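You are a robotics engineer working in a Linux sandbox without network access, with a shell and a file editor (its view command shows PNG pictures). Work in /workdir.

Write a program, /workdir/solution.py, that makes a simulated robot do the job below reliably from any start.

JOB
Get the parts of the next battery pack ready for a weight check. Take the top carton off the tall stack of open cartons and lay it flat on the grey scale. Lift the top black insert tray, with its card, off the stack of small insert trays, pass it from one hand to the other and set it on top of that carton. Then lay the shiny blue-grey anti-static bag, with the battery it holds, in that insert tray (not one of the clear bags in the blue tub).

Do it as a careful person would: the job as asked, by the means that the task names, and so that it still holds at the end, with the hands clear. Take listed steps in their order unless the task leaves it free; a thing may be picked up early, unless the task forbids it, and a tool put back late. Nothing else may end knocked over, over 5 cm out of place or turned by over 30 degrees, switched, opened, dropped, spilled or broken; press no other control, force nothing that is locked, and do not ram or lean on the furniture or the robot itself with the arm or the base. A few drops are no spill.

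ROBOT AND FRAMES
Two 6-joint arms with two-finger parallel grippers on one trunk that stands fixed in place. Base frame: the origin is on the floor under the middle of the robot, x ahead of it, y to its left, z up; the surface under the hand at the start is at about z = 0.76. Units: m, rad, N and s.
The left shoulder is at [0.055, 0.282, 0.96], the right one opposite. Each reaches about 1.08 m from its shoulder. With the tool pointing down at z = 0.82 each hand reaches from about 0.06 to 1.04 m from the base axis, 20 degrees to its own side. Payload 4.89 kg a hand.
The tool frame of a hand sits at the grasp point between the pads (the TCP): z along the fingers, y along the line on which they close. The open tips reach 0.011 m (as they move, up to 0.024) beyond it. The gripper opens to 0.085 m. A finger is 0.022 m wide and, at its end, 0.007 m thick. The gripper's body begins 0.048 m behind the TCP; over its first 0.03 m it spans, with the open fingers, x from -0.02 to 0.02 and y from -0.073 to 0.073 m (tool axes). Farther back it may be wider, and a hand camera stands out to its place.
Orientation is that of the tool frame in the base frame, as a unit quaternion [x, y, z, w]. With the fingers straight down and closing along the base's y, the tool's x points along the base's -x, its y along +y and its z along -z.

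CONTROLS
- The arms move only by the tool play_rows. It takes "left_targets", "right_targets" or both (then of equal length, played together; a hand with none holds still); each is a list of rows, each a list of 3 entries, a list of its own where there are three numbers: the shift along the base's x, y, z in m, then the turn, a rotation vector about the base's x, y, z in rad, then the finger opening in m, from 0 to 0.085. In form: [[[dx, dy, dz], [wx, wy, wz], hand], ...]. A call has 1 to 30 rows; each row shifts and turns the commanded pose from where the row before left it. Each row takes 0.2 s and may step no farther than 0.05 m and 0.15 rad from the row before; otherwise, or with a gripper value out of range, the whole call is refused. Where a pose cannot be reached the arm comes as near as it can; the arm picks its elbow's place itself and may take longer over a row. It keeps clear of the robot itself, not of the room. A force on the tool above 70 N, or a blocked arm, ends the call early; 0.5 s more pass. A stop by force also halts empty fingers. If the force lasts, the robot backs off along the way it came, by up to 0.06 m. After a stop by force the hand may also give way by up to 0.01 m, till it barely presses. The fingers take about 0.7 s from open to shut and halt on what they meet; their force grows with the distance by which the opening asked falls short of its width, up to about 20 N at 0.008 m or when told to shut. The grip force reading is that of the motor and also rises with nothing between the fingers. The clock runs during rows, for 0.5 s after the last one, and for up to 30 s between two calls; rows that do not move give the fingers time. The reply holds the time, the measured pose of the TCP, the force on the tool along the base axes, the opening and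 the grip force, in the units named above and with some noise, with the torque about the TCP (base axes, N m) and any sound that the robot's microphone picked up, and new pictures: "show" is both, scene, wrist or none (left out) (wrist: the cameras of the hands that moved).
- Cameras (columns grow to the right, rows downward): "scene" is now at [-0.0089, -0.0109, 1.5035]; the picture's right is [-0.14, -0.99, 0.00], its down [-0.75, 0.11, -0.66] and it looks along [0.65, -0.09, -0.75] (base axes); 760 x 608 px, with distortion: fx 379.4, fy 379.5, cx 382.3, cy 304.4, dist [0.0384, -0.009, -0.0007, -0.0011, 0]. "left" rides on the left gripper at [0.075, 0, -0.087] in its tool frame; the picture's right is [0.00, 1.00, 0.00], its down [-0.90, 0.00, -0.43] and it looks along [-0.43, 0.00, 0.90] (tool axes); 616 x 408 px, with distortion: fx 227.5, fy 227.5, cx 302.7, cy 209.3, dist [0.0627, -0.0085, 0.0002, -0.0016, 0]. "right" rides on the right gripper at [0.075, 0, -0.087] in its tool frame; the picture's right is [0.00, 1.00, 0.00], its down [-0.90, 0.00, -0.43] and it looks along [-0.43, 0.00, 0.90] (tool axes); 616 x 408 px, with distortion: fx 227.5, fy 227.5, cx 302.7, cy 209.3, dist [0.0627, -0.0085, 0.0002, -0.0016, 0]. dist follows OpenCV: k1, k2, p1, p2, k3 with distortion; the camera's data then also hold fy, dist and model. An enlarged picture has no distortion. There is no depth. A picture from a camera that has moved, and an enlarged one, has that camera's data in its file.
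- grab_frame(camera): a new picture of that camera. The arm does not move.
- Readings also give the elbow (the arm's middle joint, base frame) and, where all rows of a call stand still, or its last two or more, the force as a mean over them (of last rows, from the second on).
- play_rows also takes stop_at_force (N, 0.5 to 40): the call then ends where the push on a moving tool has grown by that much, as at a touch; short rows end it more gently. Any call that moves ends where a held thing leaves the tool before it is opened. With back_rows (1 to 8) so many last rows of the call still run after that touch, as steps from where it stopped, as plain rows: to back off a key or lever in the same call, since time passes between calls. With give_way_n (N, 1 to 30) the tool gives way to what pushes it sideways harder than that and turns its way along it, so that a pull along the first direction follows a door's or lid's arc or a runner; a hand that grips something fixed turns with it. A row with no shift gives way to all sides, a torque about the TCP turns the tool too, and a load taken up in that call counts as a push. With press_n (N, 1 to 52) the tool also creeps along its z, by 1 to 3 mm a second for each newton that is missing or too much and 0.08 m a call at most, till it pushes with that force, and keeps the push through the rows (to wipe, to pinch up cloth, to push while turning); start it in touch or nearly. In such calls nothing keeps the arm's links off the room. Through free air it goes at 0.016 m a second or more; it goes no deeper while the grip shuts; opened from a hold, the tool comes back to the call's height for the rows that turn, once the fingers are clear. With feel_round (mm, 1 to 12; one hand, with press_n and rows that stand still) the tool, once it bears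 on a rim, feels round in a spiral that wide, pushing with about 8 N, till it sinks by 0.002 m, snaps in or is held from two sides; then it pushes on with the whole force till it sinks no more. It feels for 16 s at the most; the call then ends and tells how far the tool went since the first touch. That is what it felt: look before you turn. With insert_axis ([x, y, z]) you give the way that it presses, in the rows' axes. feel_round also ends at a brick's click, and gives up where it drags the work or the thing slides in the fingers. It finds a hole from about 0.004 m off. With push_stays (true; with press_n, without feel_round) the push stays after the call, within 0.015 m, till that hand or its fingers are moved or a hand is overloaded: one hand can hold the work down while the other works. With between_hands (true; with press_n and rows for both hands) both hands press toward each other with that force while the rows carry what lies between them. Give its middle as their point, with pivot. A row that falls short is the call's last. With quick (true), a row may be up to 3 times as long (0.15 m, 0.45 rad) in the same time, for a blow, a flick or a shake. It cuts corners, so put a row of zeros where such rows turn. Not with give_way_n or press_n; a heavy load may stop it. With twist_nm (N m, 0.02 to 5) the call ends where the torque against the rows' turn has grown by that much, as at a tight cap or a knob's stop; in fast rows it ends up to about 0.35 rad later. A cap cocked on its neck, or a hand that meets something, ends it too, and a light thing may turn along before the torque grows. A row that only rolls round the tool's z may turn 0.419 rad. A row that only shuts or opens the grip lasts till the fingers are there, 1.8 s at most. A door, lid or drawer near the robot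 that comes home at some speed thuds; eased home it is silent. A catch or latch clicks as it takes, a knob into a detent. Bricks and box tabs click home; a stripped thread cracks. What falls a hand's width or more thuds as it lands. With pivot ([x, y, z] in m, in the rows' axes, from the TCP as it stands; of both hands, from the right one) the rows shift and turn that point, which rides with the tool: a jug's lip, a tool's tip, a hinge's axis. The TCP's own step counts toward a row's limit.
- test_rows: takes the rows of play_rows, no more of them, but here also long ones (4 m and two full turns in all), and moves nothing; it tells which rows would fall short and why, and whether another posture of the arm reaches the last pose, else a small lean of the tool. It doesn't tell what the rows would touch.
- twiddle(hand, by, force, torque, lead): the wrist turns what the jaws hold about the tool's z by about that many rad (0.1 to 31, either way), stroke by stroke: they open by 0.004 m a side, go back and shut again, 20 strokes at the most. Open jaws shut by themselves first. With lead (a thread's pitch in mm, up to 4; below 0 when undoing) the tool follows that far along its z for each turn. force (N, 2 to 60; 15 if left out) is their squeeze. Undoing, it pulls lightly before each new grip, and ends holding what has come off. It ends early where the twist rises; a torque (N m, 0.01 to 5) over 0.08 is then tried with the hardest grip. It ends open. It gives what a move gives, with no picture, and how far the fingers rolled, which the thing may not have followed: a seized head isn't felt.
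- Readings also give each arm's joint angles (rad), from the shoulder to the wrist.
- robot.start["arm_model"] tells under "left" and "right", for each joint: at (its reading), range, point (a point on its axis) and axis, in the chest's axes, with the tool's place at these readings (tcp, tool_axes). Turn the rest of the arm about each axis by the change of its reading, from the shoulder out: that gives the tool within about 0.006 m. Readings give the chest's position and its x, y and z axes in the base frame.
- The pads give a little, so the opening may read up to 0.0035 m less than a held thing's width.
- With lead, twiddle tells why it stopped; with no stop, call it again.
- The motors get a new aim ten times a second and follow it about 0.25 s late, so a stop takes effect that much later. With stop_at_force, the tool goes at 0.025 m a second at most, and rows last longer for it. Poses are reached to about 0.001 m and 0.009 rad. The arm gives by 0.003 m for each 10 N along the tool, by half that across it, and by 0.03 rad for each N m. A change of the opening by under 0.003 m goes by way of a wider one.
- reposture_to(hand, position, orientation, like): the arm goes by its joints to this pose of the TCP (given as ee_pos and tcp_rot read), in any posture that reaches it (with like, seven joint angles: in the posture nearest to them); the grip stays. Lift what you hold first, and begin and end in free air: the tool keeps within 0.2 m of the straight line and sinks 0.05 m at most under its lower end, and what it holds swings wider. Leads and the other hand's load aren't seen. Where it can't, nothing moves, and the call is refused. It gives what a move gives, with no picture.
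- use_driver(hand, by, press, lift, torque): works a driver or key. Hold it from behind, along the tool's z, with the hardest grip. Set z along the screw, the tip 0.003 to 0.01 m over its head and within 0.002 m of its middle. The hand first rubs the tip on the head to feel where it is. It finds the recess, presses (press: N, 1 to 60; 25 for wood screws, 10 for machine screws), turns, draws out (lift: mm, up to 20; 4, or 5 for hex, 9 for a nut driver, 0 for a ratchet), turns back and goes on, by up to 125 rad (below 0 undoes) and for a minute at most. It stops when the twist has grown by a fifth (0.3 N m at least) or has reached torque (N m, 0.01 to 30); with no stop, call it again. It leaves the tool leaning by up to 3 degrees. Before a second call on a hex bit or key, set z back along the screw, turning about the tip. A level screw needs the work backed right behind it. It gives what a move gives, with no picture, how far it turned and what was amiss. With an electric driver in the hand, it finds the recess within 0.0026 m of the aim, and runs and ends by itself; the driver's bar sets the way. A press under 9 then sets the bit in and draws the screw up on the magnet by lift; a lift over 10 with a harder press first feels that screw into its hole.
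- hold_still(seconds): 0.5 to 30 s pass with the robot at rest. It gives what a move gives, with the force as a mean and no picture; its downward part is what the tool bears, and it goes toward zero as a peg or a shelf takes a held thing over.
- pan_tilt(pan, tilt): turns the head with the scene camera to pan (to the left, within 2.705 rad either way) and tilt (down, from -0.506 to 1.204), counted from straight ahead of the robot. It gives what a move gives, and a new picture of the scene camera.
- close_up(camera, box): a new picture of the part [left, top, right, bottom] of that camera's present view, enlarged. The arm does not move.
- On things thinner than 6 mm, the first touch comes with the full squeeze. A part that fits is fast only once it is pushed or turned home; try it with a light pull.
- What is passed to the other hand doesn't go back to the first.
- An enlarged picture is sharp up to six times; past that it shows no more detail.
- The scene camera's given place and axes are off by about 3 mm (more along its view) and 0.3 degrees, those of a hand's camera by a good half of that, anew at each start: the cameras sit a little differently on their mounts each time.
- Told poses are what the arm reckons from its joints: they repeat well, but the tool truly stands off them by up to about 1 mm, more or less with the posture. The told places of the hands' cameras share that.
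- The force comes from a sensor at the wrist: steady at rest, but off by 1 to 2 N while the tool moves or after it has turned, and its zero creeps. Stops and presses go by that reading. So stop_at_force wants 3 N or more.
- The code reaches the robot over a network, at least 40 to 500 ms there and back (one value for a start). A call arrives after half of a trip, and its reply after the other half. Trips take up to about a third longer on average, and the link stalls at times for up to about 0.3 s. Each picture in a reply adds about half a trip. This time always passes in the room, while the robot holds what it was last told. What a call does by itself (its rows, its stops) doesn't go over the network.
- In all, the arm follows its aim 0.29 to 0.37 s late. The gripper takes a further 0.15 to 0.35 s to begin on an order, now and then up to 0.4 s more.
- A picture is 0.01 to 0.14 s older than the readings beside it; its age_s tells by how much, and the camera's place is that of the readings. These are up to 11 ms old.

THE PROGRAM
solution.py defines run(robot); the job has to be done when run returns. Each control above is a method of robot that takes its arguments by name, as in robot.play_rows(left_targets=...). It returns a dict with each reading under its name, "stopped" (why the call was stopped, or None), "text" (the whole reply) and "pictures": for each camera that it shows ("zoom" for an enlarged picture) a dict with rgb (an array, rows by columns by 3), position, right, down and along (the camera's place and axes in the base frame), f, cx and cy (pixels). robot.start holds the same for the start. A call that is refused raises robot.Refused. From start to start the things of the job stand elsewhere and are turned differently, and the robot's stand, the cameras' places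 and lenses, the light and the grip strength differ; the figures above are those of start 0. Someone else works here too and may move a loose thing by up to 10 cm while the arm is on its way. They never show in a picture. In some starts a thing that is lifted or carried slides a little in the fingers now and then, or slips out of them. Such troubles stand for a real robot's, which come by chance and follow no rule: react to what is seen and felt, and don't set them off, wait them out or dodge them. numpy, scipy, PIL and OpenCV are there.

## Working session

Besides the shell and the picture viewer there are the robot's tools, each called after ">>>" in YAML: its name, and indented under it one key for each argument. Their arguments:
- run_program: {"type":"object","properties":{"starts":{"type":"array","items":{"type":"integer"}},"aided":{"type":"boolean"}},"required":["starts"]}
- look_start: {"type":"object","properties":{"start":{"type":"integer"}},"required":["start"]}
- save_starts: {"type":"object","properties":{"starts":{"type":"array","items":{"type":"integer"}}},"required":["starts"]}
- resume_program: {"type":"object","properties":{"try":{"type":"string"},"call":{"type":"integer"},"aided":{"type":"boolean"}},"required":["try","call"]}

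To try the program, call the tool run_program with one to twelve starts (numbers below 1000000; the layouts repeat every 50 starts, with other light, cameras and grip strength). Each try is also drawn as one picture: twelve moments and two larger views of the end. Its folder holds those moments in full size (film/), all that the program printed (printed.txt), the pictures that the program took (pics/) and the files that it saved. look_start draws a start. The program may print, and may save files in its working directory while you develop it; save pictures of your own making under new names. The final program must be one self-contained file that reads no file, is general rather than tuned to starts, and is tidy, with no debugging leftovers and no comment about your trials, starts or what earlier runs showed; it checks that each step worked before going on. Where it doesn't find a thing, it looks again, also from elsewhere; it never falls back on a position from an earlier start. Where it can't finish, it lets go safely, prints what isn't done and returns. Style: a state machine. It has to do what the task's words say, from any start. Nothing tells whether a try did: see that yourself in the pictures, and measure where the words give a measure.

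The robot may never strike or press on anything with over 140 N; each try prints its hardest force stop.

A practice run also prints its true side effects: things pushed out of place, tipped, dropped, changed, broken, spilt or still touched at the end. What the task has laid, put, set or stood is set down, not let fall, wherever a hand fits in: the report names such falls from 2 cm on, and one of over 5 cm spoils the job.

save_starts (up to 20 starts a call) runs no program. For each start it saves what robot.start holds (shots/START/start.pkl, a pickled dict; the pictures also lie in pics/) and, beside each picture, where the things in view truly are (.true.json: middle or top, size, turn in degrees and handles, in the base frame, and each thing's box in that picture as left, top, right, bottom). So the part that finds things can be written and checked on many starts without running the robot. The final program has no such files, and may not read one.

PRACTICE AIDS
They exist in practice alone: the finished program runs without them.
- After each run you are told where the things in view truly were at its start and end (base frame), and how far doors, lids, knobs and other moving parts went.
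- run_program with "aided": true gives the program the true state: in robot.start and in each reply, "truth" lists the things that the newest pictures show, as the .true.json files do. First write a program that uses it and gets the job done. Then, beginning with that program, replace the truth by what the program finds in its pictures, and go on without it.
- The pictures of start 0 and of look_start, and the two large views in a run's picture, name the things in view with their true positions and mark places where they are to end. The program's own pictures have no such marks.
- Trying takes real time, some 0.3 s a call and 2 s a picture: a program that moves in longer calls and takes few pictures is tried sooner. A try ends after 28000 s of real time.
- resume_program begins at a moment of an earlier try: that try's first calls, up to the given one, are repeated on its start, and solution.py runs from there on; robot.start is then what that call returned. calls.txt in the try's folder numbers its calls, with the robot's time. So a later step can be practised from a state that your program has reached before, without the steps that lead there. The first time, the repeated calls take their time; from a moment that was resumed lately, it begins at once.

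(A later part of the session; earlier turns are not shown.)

```bash
cd /workdir && cat src/e_job.py
```

```text
# ------------------------------------------------------------- state machine

BENCH_AREA = (np.array([0.55, 0.0, BENCH]), 0.8)
HEAD_TURNS = ((-0.1, 0.85), (0.3, 0.9), (-0.5, 0.95))
HAND_LOOKOUTS = (("right", (0.45, -0.25, 1.12)), ("left", (0.45, 0.12, 1.15)))
LEVEL = (0.006, 0.006, 0, 0, 0, 0.06)   # the spread of a fit for what lies flat at a known height
SURE = 0.48                             # the score that tells a thing from a likeness in an enlarged picture
GLIMPSE = 0.22                          # the score that shows a half hidden thing to be where it was
MOST_VISITS = 7                         # of any one state
MOST_SETBACKS = 16

GRIP_WIDTHS = {"carton": (0.016, 0.024), "tray": (0.002, 0.009), "bag": (0.0007, 0.02)}
STEPS = {"carton": "lay the top carton on the scale",
         "tray": "pass the top insert tray to the other hand and set it on the carton",
         "bag": "lay the anti-static bag in the insert tray"}


class Load:
    """What a hand holds."""

    def __init__(self, hand, grip, taken):
        self.hand = hand
        self.grip = self.first_grip = grip   # the hand's pose in the thing's frame
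        self.taken = taken                   # the hand's pose with the thing on its support


class Job:
    """Each state is a method that does one step, checks it and returns the next state."""

    def __init__(self, robot):
        self.body = Body(robot)
        self.eyes = Eyes(self.body)
        self.troubles = (Setback, robot.Refused)
        self.to_do = list(STEPS)
        self.visits = Counter()
        self.scale = self.carton = self.tray = self.mouth = None   # their poses as last seen
        self.carton_stack = self.tray_stack = None                 # where the top ones lay, once they are lifted
        self.clutter = None                                        # places round the scale that are taken
        self.other_trays = []
        self.load = None
        self.tray_hand = "right"   # the left one from the pass on
        self.bag_hand = None
        self.misses = 0            # pinches that have failed in a row

    def run(self):
        state = self.find_scale
        while state:
            self.visits[state] += 1
            if self.visits[state] > (MOST_SETBACKS if state == self.recover else MOST_VISITS):
                state = self.finish
            try:
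                state = state()
            except self.troubles as trouble:
                print("Setback in %s: %s" % (state.__name__, trouble))
                state = self.recover

    # The carton

    def find_scale(self):
        for view in self.search():
            for guess in SCALE_LOOKS.find([view], BENCH_AREA, [BENCH + SCALE[2]], 8)[:2]:
                close = [self.eyes.closer(guess.p)]
                score, scale = best_first(SCALE_LOOKS.fit(close, guess.turned(k * np.pi / 2 * UP), LEVEL)
                                          for k in range(4))[0]
                if score > SURE:
                    self.scale, self.clutter = scale, clutter_round(close[0], scale)
                    return self.lay_carton if self.load else self.find_carton
        raise Setback("the scale is nowhere to be seen")

    def find_carton(self):
        tall = BENCH + 6 * CARTON[2]
        for view in self.search():
            for guess in CARTON_LOOKS.find([view], BENCH_AREA, tall + np.arange(0, 0.21, 0.04), 10):
                if guess.p[2] > tall:
                    score, carton = CARTON_LOOKS.fit([self.eyes.closer(guess.p)], guess, (0.005, 0.005, 0.03, 0, 0, 0.05))
                    if score > SURE:
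                        self.carton = carton
                        return self.take_carton
        raise Setback("the tall stack of cartons is nowhere to be seen")

    def take_carton(self):
        body, arm = self.body, self.body.arm["left"]
        self.bring("left", carton_view(self.carton), flip=-1, clear=1.12)
        heights = self.carton.p[2] + np.array([-0.02, 0.0, 0.02])
        view = self.eyes.hand("left")
        found = CARTON_LOOKS.find([view], (self.carton.p, 0.22), heights, 6)
        if not found:
            raise Setback("the hand's camera doesn't show the top carton")
        carton, expected, self.carton = found[0], self.carton, found[0]
        if self.carton_stack and carton.p[2] < self.carton_stack.p[2] - CARTON[2] / 2:
            return self.check_carton
        if carton.apart(expected) > 0.04:
            return self.take_carton

        body.move("left", (carton * carton_grip(SKEWS[0])).shifted(carton.R @ BEFORE_THE_CORNER + 0.07 * UP))
        views = [self.eyes.hand("left"), view]
        score, seen = CARTON_LOOKS.fit(views[:1], carton, LEVEL)
        if score < GLIMPSE or seen.apart(carton) > 0.01:
            raise Setback("the carton has been moved")
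        carton = best_first(CARTON_LOOKS.fit(views, guess, (0.003, 0.003, 0.006, 0, 0, 0.03), 0.003)
                            for guess in (carton, seen))[0][1]

        before, away = carton.R @ BEFORE_THE_CORNER, carton.R @ OFF_THE_STACK
        grips = [grip for grip in map(carton_grip, SKEWS) if arm.solve((carton * grip).turned(-0.12 * UP), -1)]
        grip = self.plan_carton(carton, grips, [carton.shifted(before), carton, carton.shifted(away)])[0].grip
        hold = (carton * grip).shifted(0.001 * UP)
        body.move("left", hold.shifted(before), opening=0.045, step=0.025, wait=2)
        body.move("left", hold, step=0.012)
        self.seize("left", grip)
        self.carton_stack = self.carton_stack or carton
        body.move("left", hold.shifted(away[2] * UP), step=0.01)
        self.check_load()
        body.move("left", hold.shifted(away), step=0.03)
        return self.lay_carton

    def lay_carton(self):
        body, load = self.body, self.load
        plan, via = self.plan_carton(self.carton_stack, [load.grip])
        body.move("left", via, plan.hover, step=0.03)
        found = SCALE_LOOKS.find([self.eyes.hand("left")], (self.scale.p, 0.15), [self.scale.p[2]])
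        self.check_load()
        if found and found[0].apart(self.scale) < 0.025:
            self.scale = Pose(found[0].p, self.scale.R)
        elif found or self.visits[self.lay_carton] == 1:
            raise Setback("the hand's camera doesn't show the scale where the head saw it")

        held, hand = self.held(), body.measured("left")
        score, seen = CARTON_LOOKS.fit([self.eyes.head_on(held.p)], held, (0.008, 0.008, 0, 0, 0, 0.08), 0.008)
        if score > CARTON_LOOKS.good:
            load.grip = held.turned(held.step_to(seen)[1], hand.at([0, 0, 0.015])).inverse() * hand
        plan = self.plan_carton(self.carton_stack, [load.grip])[0]
        body.move("left", plan.hover, step=0.025)
        body.move("left", plan.landing, step=0.012)
        self.load = None
        body.play("left", [(plan.landing * Pose([0, 0, (tip_reach(CARTON[2]) - tip_reach(opening)) / 2]), opening)
                           for opening in np.linspace(0.028, WIDE, 8)])
        body.move("left", plan.sunk, plan.back, step=0.009)
        body.move("left", plan.back.shifted(0.10 * UP))
        return self.check_carton

    def check_carton(self):
        height = self.scale.p[2] + CARTON[2]
        for view in self.views_of(self.scale, "left", at_once=True):
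            for guess in CARTON_LOOKS.find([view], (self.scale.p, 0.2), [height])[:1]:
                carton = CARTON_LOOKS.fit([view], guess, (0.002, 0.002, 0.01, 0.04, 0.04, 0.02), 0.003)[1]
                inside = -box_distance(self.scale.local(carton.p), *SCALE[:2])
                if abs(carton.p[2] - height) < 0.006 and carton.tilt < 0.07 and inside > 0.015:
                    self.carton = carton.levelled().at_height(height)
                    self.to_do.remove("carton")
                    return self.find_tray
        raise Setback("the carton doesn't lie flat on the scale")

    # The insert tray

    def find_tray(self):
        for guess in self.tray_guesses():
            for _ in range(3):
                view = self.look_down(self.tray_hand, guess)
                trays = find_trays([view], (guess.p, 0.22), tilt=0.15) if view else []
                tray = next(filter(self.is_our_tray, trays), None)
                if tray is None:
                    break
                if (np.abs(tray.local(guess.p)) < [0.035, 0.025, 0.05]).all() and abs(np.sin(tray.yaw - guess.yaw)) < 0.3:
                    self.tray = tray.levelled() if tray.tilt < 0.04 else tray
                    if not self.tray_stack:
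                        self.other_trays = [self.tray.shifted(-TRAY[2] * UP)] + [t for t in trays if t is not tray]
                    return self.take_tray
                guess = tray
        raise Setback("the top insert tray is nowhere to be seen")

    def take_tray(self):
        hand, arm = self.tray_hand, self.body.arm[self.tray_hand]
        goals = tray_seats(self.carton, UP) if hand == "left" else self.meeting_way()[1:]
        self.pinch_rim(hand, self.tray.both_ways(arm.homeward), goals)
        self.tray_stack = self.tray_stack or self.tray
        lifted = self.held().levelled().at_height(self.tray.at(footprint(TRAY))[:, 2].max() + CARRY_GAP)
        self.body.move(hand, lifted * self.load.grip, step=0.008)
        self.sight_held_tray()
        return self.set_tray if hand == "left" else self.pass_tray

    def pass_tray(self):
        body = self.body
        self.follow_carton(self.eyes.head_on(self.carton.p))
        front, meeting = self.meeting_way()
        self.carry(TRAY, *([front] if self.held().p[0] > front.p[0] + 0.03 else []), meeting)
        self.level_tray(meeting)
        self.bring("left", (meeting.turned(np.pi * UP) * rim_grip(1)).shifted(meeting.R @ [-0.03, 0.03, 0.07]))
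        seen = find_trays([self.eyes.hand("left")], (meeting.p, 0.09), tilt=0.15)
        tray = self.sight_held_tray().turned(np.pi * self.held().R[:, 2])
        if not seen:
            raise Setback("the left hand's camera doesn't show the tray and its card")
        if np.linalg.norm(seen[0].p - tray.p) > 0.006:
            tray = seen[0].both_ways(tray.R[:, 0])[0]

        self.pinch_rim("left", [tray], tray_seats(self.carton, UP))
        self.load.taken = self.load.taken.shifted(-CARRY_GAP * UP)
        body.grip("right", RIM_OPENING)
        self.check_load()
        self.tray_hand = "left"
        body.move("right", body.pose["right"] * Pose([0, 0, -0.03]), step=0.01)
        body.move("right", body.pose["right"] * Pose([0.06, 0, -0.05]))
        return self.set_tray

    def set_tray(self):
        body = self.body
        body.park("right")
        self.follow_carton(self.eyes.head_on(self.carton.p))
        seat = self.choose_seat(tray_seats(self.carton, self.sight_held_tray().R[:, 0]))
        self.carry(TRAY, seat)
        self.level_tray(seat.shifted(CARRY_GAP * UP))
        if self.follow_carton(self.eyes.latest[1]):
            return self.set_tray
        body.feel("left", seat.shifted(0.0015 * UP) * self.load.grip)
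        self.tray, self.load = seat, None
        body.let_go("left")
        return self.check_tray

    def check_tray(self):
        for view in self.views_of(self.carton, "left"):
            for tray in find_trays([view], (self.carton.p, 0.1), tilt=0.1)[:1]:
                self.tray = tray.levelled()
                off = np.abs(self.carton.local(tray.p) - TRAY[2] * UP)
                if (off > [0.03, 0.02, 0.006]).any() or tray.tilt > 0.08 or abs(np.sin(tray.yaw - self.carton.yaw)) > 0.3:
                    raise Setback("the tray doesn't sit squarely on the carton")
                self.to_do.remove("tray")
                return self.find_bag
        raise Setback("the tray isn't on the carton")

    # The bag

    def find_bag(self):
        for view in self.search():
            guess = self.see_mouth(view, BENCH_AREA)
            hands = [hand for hand in reversed(HANDS) if guess and mouth_grip(self.body.arm[hand], guess, self.tray)]
            for hand in hands:
                bag = guess * Pose([MOUTH_SPOT - BAG[0] / 2, 0, 0])
                close = self.look_down(hand, bag, 0.18)
                mouth = close and self.see_mouth(close, (bag.p, 0.2))
                if mouth:
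                    self.mouth, self.bag_hand = mouth, hand
                    return self.take_bag
        raise Setback("the anti-static bag is nowhere to be seen")

    def take_bag(self):
        body, hand, mouth = self.body, self.bag_hand, self.mouth
        grip, opening = self.bag_grip(), MOUTH_OPENINGS[min(self.misses, 2)]
        pinch = mouth * grip
        if not has_room(pinch, opening, self.things()):
            return self.slide_bag
        self.hover(hand, pinch, WIDE)
        self.mouth = self.see_mouth(self.eyes.hand(hand), (mouth.p, 0.2), toward=mouth.R[:, 0])
        if self.mouth is None:
            raise Setback("the bag has been moved")
        if self.mouth.apart(mouth) > 0.008:
            return self.take_bag

        self.misses += 1
        body.grip(hand, opening)
        if not body.feel(hand, pinch.shifted(-0.008 * UP)) or body.pose[hand].p[2] > pinch.p[2] + 0.015:
            raise Setback("the fingers didn't come down on the bag's film")
        self.seize(hand, grip)
        body.move(hand, pinch.shifted(0.012 * UP), step=0.006)
        self.check_load()
        body.move(hand, *(pose * grip for pose in peeled(mouth)), step=0.012)
        self.check_load()
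        return self.lay_bag

    def slide_bag(self):
        body, hand = self.body, self.bag_hand
        slide = bag_slide(self.mouth, self.bag_grip(), self.things())
        if slide is None:
            raise Setback("there is no room for the fingers at the bag's mouth")
        press, shift = slide
        self.hover(hand, press, 0.0)
        if not body.feel(hand, press.shifted(-0.004 * UP)) or body.pose[hand].p[2] > press.p[2] + 0.025:
            raise Setback("the fingers didn't come down on the bag")
        press = body.pose[hand].shifted(-0.0025 * UP)
        body.move(hand, press, press.shifted(shift), step=0.006)
        body.let_go(hand)
        return self.find_bag

    def lay_bag(self):
        body, hand, grip = self.body, self.load.hand, self.load.grip
        self.carry(HANGING_BAG, peeled(self.choose_seat(mouth_seats(self.tray, self.held().R[:, 0])))[-1])
        views = [self.eyes.hand(hand)]
        self.check_load()
        guesses = self.tray.both_ways(UP) + TRAY_LOOKS.find(views, (self.tray.p, 0.14), [self.tray.p[2]])
        score, tray = best_first(TRAY_LOOKS.fit(views, guess, LEVEL) for guess in guesses)[0]
        if score < GLIMPSE:
            raise Setback("the hand's camera doesn't show the tray under the bag")
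        expected, self.tray = self.tray, tray
        if tray.apart(expected) > 0.02:
            return self.lay_bag
        seat = mouth_seats(tray, self.held().R[:, 0])[0]
        body.move(hand, *(pose * grip for pose in peeled(seat)[::-1] + [seat]), step=0.012)
        self.load = None
        body.grip(hand, 0.04)
        body.move(hand, (seat * grip).shifted(0.05 * UP), step=0.012)
        return self.check_bag

    def check_bag(self):
        for view in self.views_of(self.tray, self.bag_hand):
            found = find_bag(view, (self.tray.p, 0.2), self.tray.p[2] - TRAY_DEPTH / 2)
            if found:
                if box_distance(self.tray.local(found[1]), *TRAY[:2]).max() > 0.006:
                    raise Setback("the bag hangs over the tray's rim")
                self.to_do.remove("bag")
                return self.finish
        raise Setback("the bag isn't in the tray")

    # After a setback, and at the end

    def recover(self):
        """Frees the empty hands and goes on from whatever is still held."""
        body, thing = self.body, self.to_do[0]
        body.rest()
        if self.load and not self.holding():
            if thing == "tray":
                self.tray = self.held().shifted(-CARRY_GAP * UP)
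            self.load = None
        for hand in self.free_hands():
            if not body.parked(hand):
                body.let_go(hand)
        if not self.load:
            return {"carton": self.find_scale if not self.carton_stack else self.find_carton,
                    "tray": self.find_tray, "bag": self.find_bag}[thing]
        body.park(self.free_hands()[0])
        if thing == "carton":
            body.move("left", self.load.taken.shifted(self.carton_stack.R @ OFF_THE_STACK), step=0.03)
            return self.find_scale
        if thing == "tray":
            self.tray_hand = self.load.hand
            return self.set_tray if self.tray_hand == "left" else self.pass_tray
        self.carry(HANGING_BAG, self.mouth)
        return self.lay_bag

    def finish(self):
        """Puts back what is still held, takes the hands clear and tells what isn't done."""
        for step in [self.put_back] + [lambda hand=hand: self.body.park(hand) for hand in HANDS]:
            try:
                step()
            except self.troubles as trouble:
                print("Setback in finish: %s" % trouble)
        print("Not done: %s." % "; ".join(STEPS[thing] for thing in self.to_do) if self.to_do else "The job is done.")

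    # Looking

    def search(self):
        """Views of the bench from one place after another: the head's first, then those of the empty hands."""
        for hand in self.free_hands():
            self.body.park(hand)
        for pan, tilt in HEAD_TURNS:
            yield self.eyes.head(pan, tilt)
            for hand in self.free_hands():
                self.body.park(hand)
        for hand, place in () if self.load else HAND_LOOKOUTS:
            self.bring(hand, tool(place, -UP, heading(np.pi / 2)))
            yield self.eyes.hand(hand)

    def look_down(self, hand, thing, height=0.2):
        """The hand's view of a thing from above; None out of reach."""
        body, arm = self.body, self.body.arm[hand]
        toward = arm.homeward if body.parked(hand) else arm.homeward / 2 + body.pose[hand].R[:, 0]
        pose = view_from_above(arm, thing, height, toward)
        if pose is None:
            return None
        self.bring(hand, pose)
        return self.eyes.hand(hand)

    def views_of(self, thing, first, at_once=False):
        """Views of a thing by one hand and then the other; at once means from where the first one is."""
        if at_once:
            yield self.eyes.hand(first)
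        for hand in sorted(HANDS, key=lambda hand: hand != first):
            view = self.look_down(hand, thing)
            if view:
                yield view

    def tray_guesses(self):
        """Places to look for the tray: where it was last, then wherever a card shows."""
        if self.tray:
            yield self.tray
        for view in self.search():
            cards = CARD_LOOKS.find([view], BENCH_AREA, CARD_HEIGHTS, 10)
            for card in sorted(cards, key=self.tray.apart if self.tray else lambda card: -card.p[2])[:3]:
                yield card

    def is_our_tray(self, tray):
        """Till it is lifted that is the one on a stack, and later the one that wasn't there before."""
        if not self.tray_stack:
            return tray.p[2] > BENCH + 1.5 * TRAY[2]
        return all(tray.apart(other) > 0.035 or tray.p[2] > other.p[2] + TRAY[2] / 2 for other in self.other_trays)

    def sight_held_tray(self):
        """Sees how the tray has slid in the fingers, and gives its pose."""
        load = self.load
        views = [self.eyes.hand(load.hand)]
        self.check_load()
        hand, held = self.body.measured(load.hand), self.held()
        guesses = held.both_ways(UP) + (hand * load.first_grip.inverse()).both_ways(UP)
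        fits = [TRAY_LOOKS.fit(views, guess, (0.0015, 0, 0.001, 0, 0.07, 0), 0.004, hand * Pose([0, 0, 0.02]))
                for guess in guesses]
        load.grip = best_first(fits)[0][1].both_ways(held.R[:, 0])[0].inverse() * hand
        return self.held()

    def follow_carton(self, view):
        """Takes note if the view shows the carton elsewhere than it was; tells whether it does."""
        for carton in CARTON_LOOKS.find([view], (self.carton.p, 0.22), [self.carton.p[2]])[:1]:
            if carton.apart(self.carton) > 0.006 + 0.025 * np.linalg.norm(carton.p - view.camera.p):
                self.scale = carton * self.carton.inverse() * self.scale
                self.carton = carton
                return True
        return False

    def see_mouth(self, view, area, toward=None):
        """The spot at which to pinch the bag, on what bears it and with x out of the mouth; or None."""
        found = find_bag(view, area, BENCH + BAG[2])
        floor = found and relief(found[0].at([[-0.04, 0, 0], [0, 0, 0], [0.04, 0, 0]]), self.things()).min()
        if found and floor > BENCH:
            found = find_bag(view, area, floor + BAG[2])
        if not found:
            return None
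        bag, edge = found
        if toward is None:
            bag = max(bag.both_ways(UP), key=lambda way: mouth_signs(view, way, edge))
        else:
            bag = bag.both_ways(toward)[0]
        local = bag.local(edge)
        end = np.median(local[(local[:, 0] > 0) & (np.abs(local[:, 1]) < 0.015), 0])
        return bag * Pose([end - MOUTH_SPOT, 0, -BAG[2]])

    # Holding and carrying

    def free_hands(self):
        return [hand for hand in HANDS if not self.load or hand != self.load.hand]

    def things(self):
        """What is known to lie where the tray and the bag are carried, as (pose, size)."""
        flap = self.carton * Pose([(CARTON[0] + FLAP[0]) / 2, 0, 0])
        trays = self.other_trays + ([] if "tray" in self.to_do else [self.tray])
        return [(self.scale, SCALE), (self.carton, CARTON), (flap, FLAP)] + [(tray, TRAY) for tray in trays]

    def bring(self, hand, pose, **way):
        """Takes an open hand to the pose, with the other one out of its way unless it holds something."""
        for other in self.free_hands():
            if other != hand:
                self.body.park(other)
        self.body.travel(hand, pose, opening=WIDE, **way)

    def hover(self, hand, pose, opening):
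        """Takes a hand that points down to just over the pose, with the fingertips above whatever is near."""
        height = max(pose.p[2] + 0.027, floor_under(pose.p, self.things(), 0.09) + tip_reach(0.0) + 0.012)
        self.body.travel(hand, pose.at_height(height), opening=opening, clear=height + 0.035)

    def holding(self):
        least, most = GRIP_WIDTHS[self.to_do[0]]
        return least < self.body.width(self.load.hand) < most

    def held(self):
        return self.body.measured(self.load.hand) * self.load.grip.inverse()

    def seize(self, hand, grip):
        """Shuts the fingers and makes sure by their width that they hold the thing whose turn it is."""
        least, most = GRIP_WIDTHS[self.to_do[0]]
        if not least < self.body.grip(hand, 0.0) < most:
            raise Setback("the %s hand got no proper hold of the %s" % (hand, self.to_do[0]))
        self.load = Load(hand, grip, self.body.pose[hand])

    def check_load(self):
        if not self.holding():
            raise Setback("the %s has slipped out of the fingers" % self.to_do[0])

    def plan_carton(self, stack, grips, before=()):
        """The best plan that the arm can follow after the carton's poses before, and the pose by which it goes there."""
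        body, arm = self.body, self.body.arm["left"]
        for plan in carton_plans(arm, self.scale, self.clutter, stack, grips):
            start = [body.pose["left"]] + [pose * plan.grip for pose in before]
            for via in (sloped_like(plan.hover, start[-1]), sloped_like(start[-1], plan.hover)):
                way = start + [via, plan.hover, plan.landing, plan.sunk, plan.back, plan.back.shifted(0.10 * UP)]
                if arm.follows(way, -1) and body.can_go("left", *way[1:]):
                    return plan, via
        raise Setback("the left hand has no way to lay the carton on the scale")

    def meeting_way(self):
        return meeting_way(self.body.arm.values(), self.tray_stack or self.tray, self.carton, self.things())

    def pinch_rim(self, hand, trays, goals):
        """Pinches the tray's rim, at another spot after two misses."""
        body = self.body
        pinches = rim_pinches(body.arm[hand], trays, goals, self.things())[:2]
        if not pinches:
            raise Setback("the %s hand has no way to pinch the tray" % hand)
        pose, grip = pinches[self.misses // 2 % len(pinches)]
        self.misses += 1
        body.travel(hand, pose * Pose([0, 0, -0.03]), opening=RIM_OPENING, clear=pose.p[2] + 0.06)
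        body.rest()
        if body.feel(hand, pose):
            if np.linalg.norm(body.pose[hand].p - pose.p) > 0.003:
                raise Setback("a finger has met something beside the rim")
            body.move(hand, body.pose[hand] * Pose([0, 0, -0.001]))
        self.seize(hand, grip)
        self.misses = 0

    def level_tray(self, goal):
        """Brings the held tray to the level goal, making up for any slide in the fingers."""
        for _ in range(3):
            tilt = self.sight_held_tray().tilt
            self.body.move(self.load.hand, goal * self.load.grip, step=0.01)
            if tilt < 0.05:
                return

    def carry(self, size, *goals):
        """Takes the held thing through the goals, low over whatever lies on the way."""
        way = [pose * self.load.grip for pose in low_way([self.held().levelled(), *goals], size, self.things())]
        self.body.move(self.load.hand, way[0], step=0.01)
        self.body.sweep(self.load.hand, way[1:])
        self.check_load()

    def choose_seat(self, seats):
        """The first of the held thing's seats that its hand gets to."""
        hand = self.load.hand
        for seat in seats:
            way = [(seat * self.load.grip).at_height(self.body.pose[hand].p[2]), seat * self.load.grip]
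            if self.body.arm[hand].follows([self.body.pose[hand]] + way) and self.body.can_go(hand, *way):
                return seat
        raise Setback("the %s hand can't bring the %s to its place" % (hand, self.to_do[0]))

    def put_back(self):
        """Sets a held thing down where it was taken."""
        if self.load:
            body, hand, taken = self.body, self.load.hand, self.load.taken
            height = max(body.pose[hand].p[2], taken.p[2] + 0.02, BENCH + 0.12)
            body.move(hand, body.pose[hand].at_height(height), taken.at_height(height), taken.shifted(0.01 * UP), step=0.02)
            body.feel(hand, taken)
            self.load = None
            body.let_go(hand)

    def bag_grip(self):
        grip = mouth_grip(self.body.arm[self.bag_hand], self.mouth, self.tray)
        if grip is None:
            raise Setback("the bag's mouth is out of the %s hand's reach" % self.bag_hand)
        return grip


def run(robot):
    Job(robot).run()
```

```bash
cd /workdir && cat src/c_eye.py
```

```text
# -------------------------------------------------------------------- vision

LIGHT, PLAIN, ORANGE, BLUE = range(4)   # the cues of a picture; plain is whatever isn't the bench's green
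SHARPEST = 0.0012                       # the least blur with which edges are judged (m)
CARD_HEIGHTS = BENCH + np.array([0.01, 0.04, 0.07])

# The gripper's skyline in its own camera, as (aside, below) the picture's middle in focal lengths.
SHUT_FINGERS = ((-0.04, 0.62), (-0.03, 0.06), (0.12, 0.06), (0.17, 0.26), (0.42, 0.26), (1.35, 0.80))
OPEN_FINGERS = ((0.32, 0.62), (0.33, 0.10), (0.49, 0.10), (0.70, 0.38), (1.00, 0.43), (1.35, 0.67))


def best_first(scored):
    return sorted(scored, key=lambda pair: -pair[0])


class View:
    """A picture as cues, with the camera that took it. A hand's camera needs the fingers' opening."""

    def __init__(self, picture, opening=None):
        self.camera = Pose(picture["position"], np.column_stack([picture[k] for k in ("right", "down", "along")]))
        self.focal = (picture["f"], picture.get("fy") or picture["f"])
        self.centre = (picture["cx"], picture["cy"])
        self.dist = np.zeros(5) if picture.get("dist") is None else picture["dist"]
        r, g, b = np.asarray(picture["rgb"], np.float32).transpose(2, 0, 1)
        level = np.sqrt(np.maximum(r, np.maximum(g, b)) + 10)
        self.cues = np.dstack([np.sqrt((r + g + b) / 3),
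                               2.5 - np.clip((g - np.maximum(r, b)) / level, 0, 2.5),
                               np.maximum(np.minimum(r - b, 3 * (r - g) + 4 * np.maximum(r - 235, 0)) / level / 3, 0),
                               np.maximum((b - (r + g) / 2 - 2 * np.maximum(r - g, 0)) / level / 1.5, 0)])
        self.hidden = np.zeros(r.shape, bool)
        if opening is not None:
            aside = np.abs(np.arange(r.shape[1]) - self.centre[0]) / self.focal[0]
            below = (np.arange(r.shape[0]) - self.centre[1]) / self.focal[1]
            skyline = np.add(SHUT_FINGERS, opening / WIDE * np.subtract(OPEN_FINGERS, SHUT_FINGERS))
            self.hidden = below[:, None] > np.interp(aside, *skyline.T)
        self.blurred = {}

    def pixels(self, seen):
        """Columns and rows of points given in the camera's frame."""
        depth = np.maximum(seen[..., 2], 1e-3)
        x, y = np.clip(seen[..., 0] / depth, -1.7, 1.7), np.clip(seen[..., 1] / depth, -1.4, 1.4)
        k1, k2, p1, p2, k3 = map(float, self.dist)
        r = x * x + y * y
        gain = 1 + r * (k1 + r * (k2 + r * k3)) + 2 * (p1 * y + p2 * x)
        return self.centre[0] + self.focal[0] * (x * gain + p2 * r), self.centre[1] + self.focal[1] * (y * gain + p1 * r)

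    def grain(self, point):
        """The size of a pixel at the point."""
        return float(np.linalg.norm(point - self.camera.p)) / self.focal[0]

    def aside(self, point, other):
        """How far the point is from the line of sight to the other one."""
        return float(np.linalg.norm(np.cross(point - self.camera.p, unit(other - self.camera.p))))

    def sample(self, seen, blur):
        """The blurred cues at a table of points in the camera's frame; NaN where they are out of sight."""
        blur = round(2 ** (round(2 * np.log2(blur)) / 2), 2)
        if blur not in self.blurred:
            self.blurred[blur] = cv2.GaussianBlur(self.cues, (0, 0), blur)
            self.blurred[blur][self.hidden] = np.nan
        u, v = self.pixels(seen.astype(np.float32))
        return cv2.remap(self.blurred[blur], np.float32(u), np.float32(v), cv2.INTER_LINEAR, borderValue=(np.nan,) * 4)

    def cues_at(self, points, blur=1.0):
        return self.sample(self.camera.local(points), blur)


def outline(x0, x1, y0, y1, z, cue, weight=1.0, radius=0.0, shows=(0, 1), sides="xXyY", spacing=0.007):
    """Probes along a rectangle's sides, across which the cue rises inward (outward for a negative weight).

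    Each is a row of place, inward direction, the direction toward which the edge shows, cue and weight.
    That direction is given by its inward and upward parts.
    """
    rows = []
    for name, start, end, inward in (("x", (x0, y0), (x0, y1), (1, 0)), ("X", (x1, y0), (x1, y1), (-1, 0)),
                                     ("y", (x0, y0), (x1, y0), (0, 1)), ("Y", (x0, y1), (x1, y1), (0, -1))):
        span = np.subtract(end, start)
        length = np.linalg.norm(span)
        count = max(3, round((length - 2 * radius) / spacing))
        for s in radius + (np.arange(count) + 0.5) / count * (length - 2 * radius) if name in sides else ():
            rows.append([*start + s / length * span, z, *inward, 0, *np.multiply(shows[0], inward), shows[1], cue, weight])
    return rows


def spot(x, y, radius, cue, weight, count=8):
    """Probes round a small disc."""
    return [[*(x, y, 0) - radius * heading(a), *heading(a), *UP, cue, weight]
            for a in np.arange(count) * 2 * np.pi / count]


class Looks:
    """What a thing looks like: probes across its edges, and a mark on it where one cue is strong."""

    def __init__(self, probes, mark=(0, 0, 0), cue=LIGHT, least=0.0, period=2 * np.pi, good=0.4):
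        self.probes = np.array(probes, np.float32)
        self.mark, self.cue, self.least = np.array(mark, float), cue, least
        self.period = period
        self.good = good

    def scores(self, views, places, axes, reach, every=1, alike=False):
        """For each pose, how well the views show the edges, from -1 to 1; reach is the blur in metres.

        Poses that are alike are all judged by the same edges.
        """
        probes = self.probes[::every]
        at, inward, normal, cue, weight = probes[:, :3], probes[:, 3:6], probes[:, 6:9], probes[:, 9], probes[:, 10]
        count = len(probes)
        total, weights = np.zeros(len(places)), np.zeros(len(places))
        for view in views:
            grain = view.grain(places.mean(axis=0))
            step = max(reach, grain)
            origin = view.camera.local(places).astype(np.float32)[:, None]
            into_camera = (axes.transpose(0, 2, 1) @ view.camera.R).astype(np.float32)
            cues = view.sample(np.vstack([at + step * inward, at - step * inward]) @ into_camera + origin,
                               0.6 * step / grain)
            rise = (cues[:, :count] - cues[:, count:])[:, np.arange(count), cue.astype(int)]
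            eye = -(origin @ into_camera.transpose(0, 2, 1))[:, 0]
            facing = eye @ normal.T > (at * normal).sum(axis=1)
            shown = facing & ~np.isnan(rise)
            if alike:
                facing, shown = facing.mean(axis=0) > 0.5, shown.mean(axis=0) > 0.7
            total += (shown * np.nan_to_num(rise / (1 + np.abs(rise)))) @ weight
            weights += np.maximum(shown @ np.abs(weight), 0.7 * facing @ np.abs(weight))
        return total / np.maximum(weights, 1e-6)

    def fit(self, views, guess, spread, reach=0.005, frame=None):
        """The best pose near the guess, as (score, pose).

        The spread says how freely it shifts along and turns about a frame's axes. If no frame is
        given, they are its own, but that the third shift is along the line of sight.
        """
        ways = frame.R.T if frame else np.array([guess.R[:, 0], guess.R[:, 1], unit(guess.p - views[0].camera.p)])
        frame = frame or guess
        inner = frame.inverse() * guess

        def moved(moves):
            axes = frame.R @ turn(moves[:, 3:])
            return frame.p + moves[:, :3] @ ways + axes @ inner.p, axes @ inner.R

        random = np.random.default_rng(0)
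        mean, shape = np.zeros(6), np.eye(6)
        for blur in np.maximum(reach * 0.85 ** np.arange(20), SHARPEST):
            trials = mean + random.standard_normal((120, 6)) @ np.linalg.cholesky(shape).T
            costs = 0.001 * (trials ** 2).sum(axis=1) - self.scores(views, *moved(trials * spread), blur, alike=True)
            best = trials[np.argsort(costs)[:14]] - mean
            mean, shape = mean + best.mean(axis=0), 0.35 * shape + 0.65 * best.T @ best / len(best)
        place, axes = moved(mean[None] * spread)
        return float(self.scores(views, place, axes, SHARPEST)[0]), Pose(place[0], axes[0])

    def pick(self, views, places, axes, reach, count, apart):
        """The best few of many poses, no two of them alike."""
        scores = np.concatenate([self.scores(views, places[i:i + 4000], axes[i:i + 4000], reach, every=2)
                                 for i in range(0, len(places), 4000)])
        rays = places - views[0].camera.p
        ranges = np.linalg.norm(rays, axis=1, keepdims=True)
        phase = np.arctan2(axes[:, 1, 0], axes[:, 0, 0]) * 2 * np.pi / self.period
        marks = np.column_stack([rays / ranges * ranges.mean(), 0.05 * np.cos(phase), 0.05 * np.sin(phase)])
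        picked = []
        while len(picked) < count and scores.max() > 0:
            best = scores.argmax()
            picked.append(Pose(places[best], axes[best]))
            scores[np.linalg.norm(marks - marks[best], axis=1) < apart] = 0
        return picked

    def find(self, views, area, heights, count=4, tilt=0.0):
        """The poses in the area (middle, radius) at which such a thing shows well, the best first."""
        middle, radius = area
        steps = np.arange(-radius, radius, 0.01)
        grid = np.stack(np.meshgrid(middle[0] + steps, middle[1] + steps, heights), axis=-1).reshape(len(steps), -1, 3)
        strong = views[0].cues_at(grid)[..., self.cue] > self.least
        marks = grid[strong & (np.linalg.norm(grid[..., :2] - middle[:2], axis=-1) < radius)]
        if not len(marks):
            return []
        turns = turn(np.outer(np.arange(0, self.period - 0.01, np.pi / 12), UP))
        places = (marks[:, None] - turns @ self.mark).reshape(-1, 3)
        eye, depth = views[0].camera.p, np.ptp(heights) / len(heights)
        fits = []
        for guess in self.pick(views, places, np.tile(turns, (len(marks), 1, 1)), 0.008, count, 0.05):
            for farther in {-2 * depth, 0.0, 2 * depth}:
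                start = guess.shifted(farther * unit(guess.at(self.mark) - eye))
                fits.append(self.fit(views, start, (0.006, 0.006, depth, tilt, tilt, 0.08)))
        found = []
        for score, pose in best_first(fits):
            green = views[0].cues_at([[pose.p]], 2.0)[0, 0, PLAIN] < 1.0
            new = all(views[0].aside(pose.at(self.mark), other.at(self.mark)) > 0.02 for other in found)
            if score > self.good and new and not green:
                found.append(pose)
        return found


CARTON_LOOKS = Looks(
    outline(-0.099, -0.085, -0.0545, 0.0545, 0, ORANGE, sides="xX")
    + outline(-0.099, -0.085, -0.0545, 0.0545, 0, ORANGE, 2.0, sides="yY")
    + outline(0.072, 0.0925, -0.048, 0.0, 0, LIGHT, 1.5, spacing=0.005)
    + outline(0.083, 0.092, 0.009, 0.048, 0, ORANGE, 0.5, sides="xX"),
    mark=(-0.092, 0, 0), cue=ORANGE, least=1.2, good=0.38)

SCALE_LOOKS = Looks(
    outline(-0.08, 0.08, -0.085, 0.085, 0, LIGHT, radius=0.014)
    + outline(-0.08, 0.08, -0.085, 0.085, 0, PLAIN, radius=0.014, shows=(1, 0))
    + outline(-0.08, 0.08, -0.085, 0.085, -0.012, PLAIN, radius=0.014, shows=(-1, 0))
    + spot(*TARE_BUTTON[:2], 0.009, LIGHT, -2.0),
    cue=PLAIN, least=2.0, good=0.27)

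CARD_LOOKS = Looks(outline(-0.036, 0.036, -0.032, 0.032, 0, LIGHT, spacing=0.005), least=10.0, period=np.pi, good=0.55)

TRAY_LOOKS = Looks(
    outline(-0.0848, 0.0848, -0.0435, 0.0435, 0, LIGHT, -1.0, 0.004, (1, 0))
    + outline(-0.0838, 0.0838, -0.042, 0.042, -0.0125, LIGHT, 1.0, 0.004, (1, 0))
    + outline(-0.0893, 0.0933, -0.048, 0.048, 0, LIGHT, 1.0, 0.006, (-1, -0.05))
    + outline(-0.0893, 0.0933, -0.048, 0.048, 0, PLAIN, 0.7, 0.006, (1, -0.14))
    + outline(-0.0915, 0.0955, -0.05, 0.05, -0.013, PLAIN, 0.7, 0.006, (-1, 0.14)),
    cue=PLAIN, least=2.0, good=0.3)

FINGER_SIDES = Pose([0.011, 0, 0], [[0, 0, 1], [1, 0, 0], [0, 1, 0]])   # the fingers' faces toward their camera
FINGER_LOOKS = Looks([
    probe for x0, x1, pad in ((-0.0493, -0.0443, "X"), (0.0443, 0.0493, "x")) for probe in
    outline(x0, x1, -0.0262, 0.0, 0, LIGHT, sides="xXy", spacing=0.003)
    + outline(x0, x1, -0.0262, 0.0093, 0, PLAIN, sides="Y")
    + outline(x0 - 0.0012, x1 + 0.0012, -0.025, 0.009, -0.022, PLAIN, sides=pad)])


def find_trays(views, area, tilt=0.0):
    """The poses of the trays that hold a card, the plainest card's first. The card leads to the rim round it."""
    along, across, turned, end = (a.ravel() for a in np.meshgrid(
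        np.arange(-0.051, 0.052, 0.003), np.arange(-0.012, 0.013, 0.003), np.arange(-0.3, 0.31, 0.05), np.arange(4) * np.pi / 2))
    axes = turn(np.outer(turned + end, UP))
    places = np.einsum("nij,nj->ni", axes, np.column_stack([along, across, np.full(along.size, TRAY_DEPTH - 0.002)]))
    found = []
    for card in CARD_LOOKS.find(views, area, CARD_HEIGHTS, 6, tilt):
        guesses = [guess for floor in (card, card.levelled())
                   for guess in TRAY_LOOKS.pick(views, floor.at(places), floor.R @ axes, 0.003, 5, 0.008)]
        spread = (0.002, 0.002, 0.0005, 0.015, 0.015, 0.03)
        score, tray = best_first(TRAY_LOOKS.fit(views, guess, spread, 0.003) for guess in guesses)[0]
        if score > TRAY_LOOKS.good and all(views[0].aside(tray.p, other.p) > 0.05 for other in found):
            found.append(tray)
    return found


def find_bag(view, area, height):
    """The blue patch of a bag's size that is nearest to the area's middle, as (pose, outline), or None."""
    middle, radius = area
    cell = radius / 200
    steps = np.arange(-200, 201) * cell
    grid = np.stack(np.meshgrid(middle[0] + steps, middle[1] + steps, height), axis=-1)[:, :, 0]
    small, large = (np.ones((int(reach / cell) * 2 + 1,) * 2, np.uint8) for reach in (0.004, 0.03))
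    cue = np.nan_to_num(view.cues_at(grid, 0.7)[..., BLUE])
    bluest_near = cv2.dilate(cv2.GaussianBlur(cue, (0, 0), 0.008 / cell), large)
    blue = cv2.morphologyEx(np.uint8(cue > np.maximum(0.55 * bluest_near, 1.3)), cv2.MORPH_CLOSE, small)
    found = []
    for contour in cv2.findContours(blue, cv2.RETR_EXTERNAL, cv2.CHAIN_APPROX_NONE)[0]:
        m = cv2.moments(contour)
        if 0.45 < m["m00"] * cell ** 2 / (BAG[0] * BAG[1]) < 1.4:
            pose = Pose.flat(*grid[0, 0] + np.array([m["m10"], m["m01"], 0]) / m["m00"] * cell,
                             np.arctan2(2 * m["mu11"], m["mu20"] - m["mu02"]) / 2)
            edge = grid[contour[:, 0, 1], contour[:, 0, 0]]
            length, width, _ = np.ptp(pose.local(edge), axis=0)
            if 0.75 < length / BAG[0] < 1.25 and 0.55 < width / BAG[1] < 1.35:
                found.append((pose, edge))
    return min(found, key=lambda bag: np.linalg.norm((bag[0].p - middle)[:2]), default=None)


def clutter_round(view, scale):
    """The places round the scale where something stands that is neither green mat nor white paper."""
    steps = np.arange(-0.21, 0.21, 0.01)
    grid = np.stack(np.meshgrid(steps, steps, 0.0), axis=-1)[:, :, 0]
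    cues = view.cues_at(scale.at(grid), 0.003 / view.grain(scale.p))
    return scale.at(grid[(cues[..., PLAIN] > 2.0) & (cues[..., LIGHT] < 10.0) & (box_distance(grid, *SCALE[:2]) > 0.02)])


def mouth_signs(view, bag, edge):
    """How much the bag's end along +x looks like its mouth: a cut edge that outshines the film, or gathered film."""
    local = bag.local(edge)
    end = local[local[:, 0] > 0.035]
    across = end[np.abs(end[:, 1]) < 0.022, None] + np.outer(np.arange(-0.007, 0.004, 0.0005), [1, 0, 0])
    light = np.nan_to_num(view.cues_at(bag.at(across), 0.5)[..., LIGHT])
    shine = np.median(light[:, 10:].max(axis=1) - light[:, :6].mean(axis=1))
    return shine + 15 * max(0.0, 0.9 - np.ptp(end[:, 1]) / BAG[1])


class Eyes:
    """Takes the pictures. A hand's camera is trued on its own fingers whenever they are wide open."""

    def __init__(self, body):
        self.body, self.robot = body, body.robot
        self.mounts = {hand: (0.3, np.zeros(3)) for hand in HANDS}   # the best sighting's score and shift
        self.latest = None

    def head(self, pan=-0.1, tilt=0.85):
        self.latest = "scene", View(self.robot.pan_tilt(pan=pan, tilt=tilt)["pictures"]["scene"])
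        return self.latest[1]

    def hand(self, hand):
        self.body.rest()
        pose, width = self.body.measured(hand), self.body.width(hand)
        picture = self.robot.grab_frame(camera=hand)["pictures"][hand]
        if width > WIDE - 0.001:
            fingers = pose * FINGER_SIDES
            score, seen = FINGER_LOOKS.fit([View(picture)], fingers, (0.002, 0.002, 0.003, 0, 0, 0), 0.002)
            if score > self.mounts[hand][0]:
                self.mounts[hand] = score, (fingers.p - seen.p) @ pose.R
        view = View(picture, width)
        view.camera = view.camera.shifted(pose.R @ self.mounts[hand][1])
        self.latest = hand, view
        return view

    def closer(self, point):
        """The part of the latest view round the point, enlarged."""
        camera, view = self.latest
        half = np.array([0.22, 0.18]) / view.grain(point)
        size = np.array(view.hidden.shape[::-1])
        middle = np.clip(view.pixels(view.camera.local(point)), 0, size)
        box = np.clip([middle - half, middle + half], 0, size).astype(int)
        return View(self.robot.close_up(camera=camera, box=box.ravel().tolist())["pictures"]["zoom"])

    def head_on(self, point):
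        self.head()
        return self.closer(point)
```

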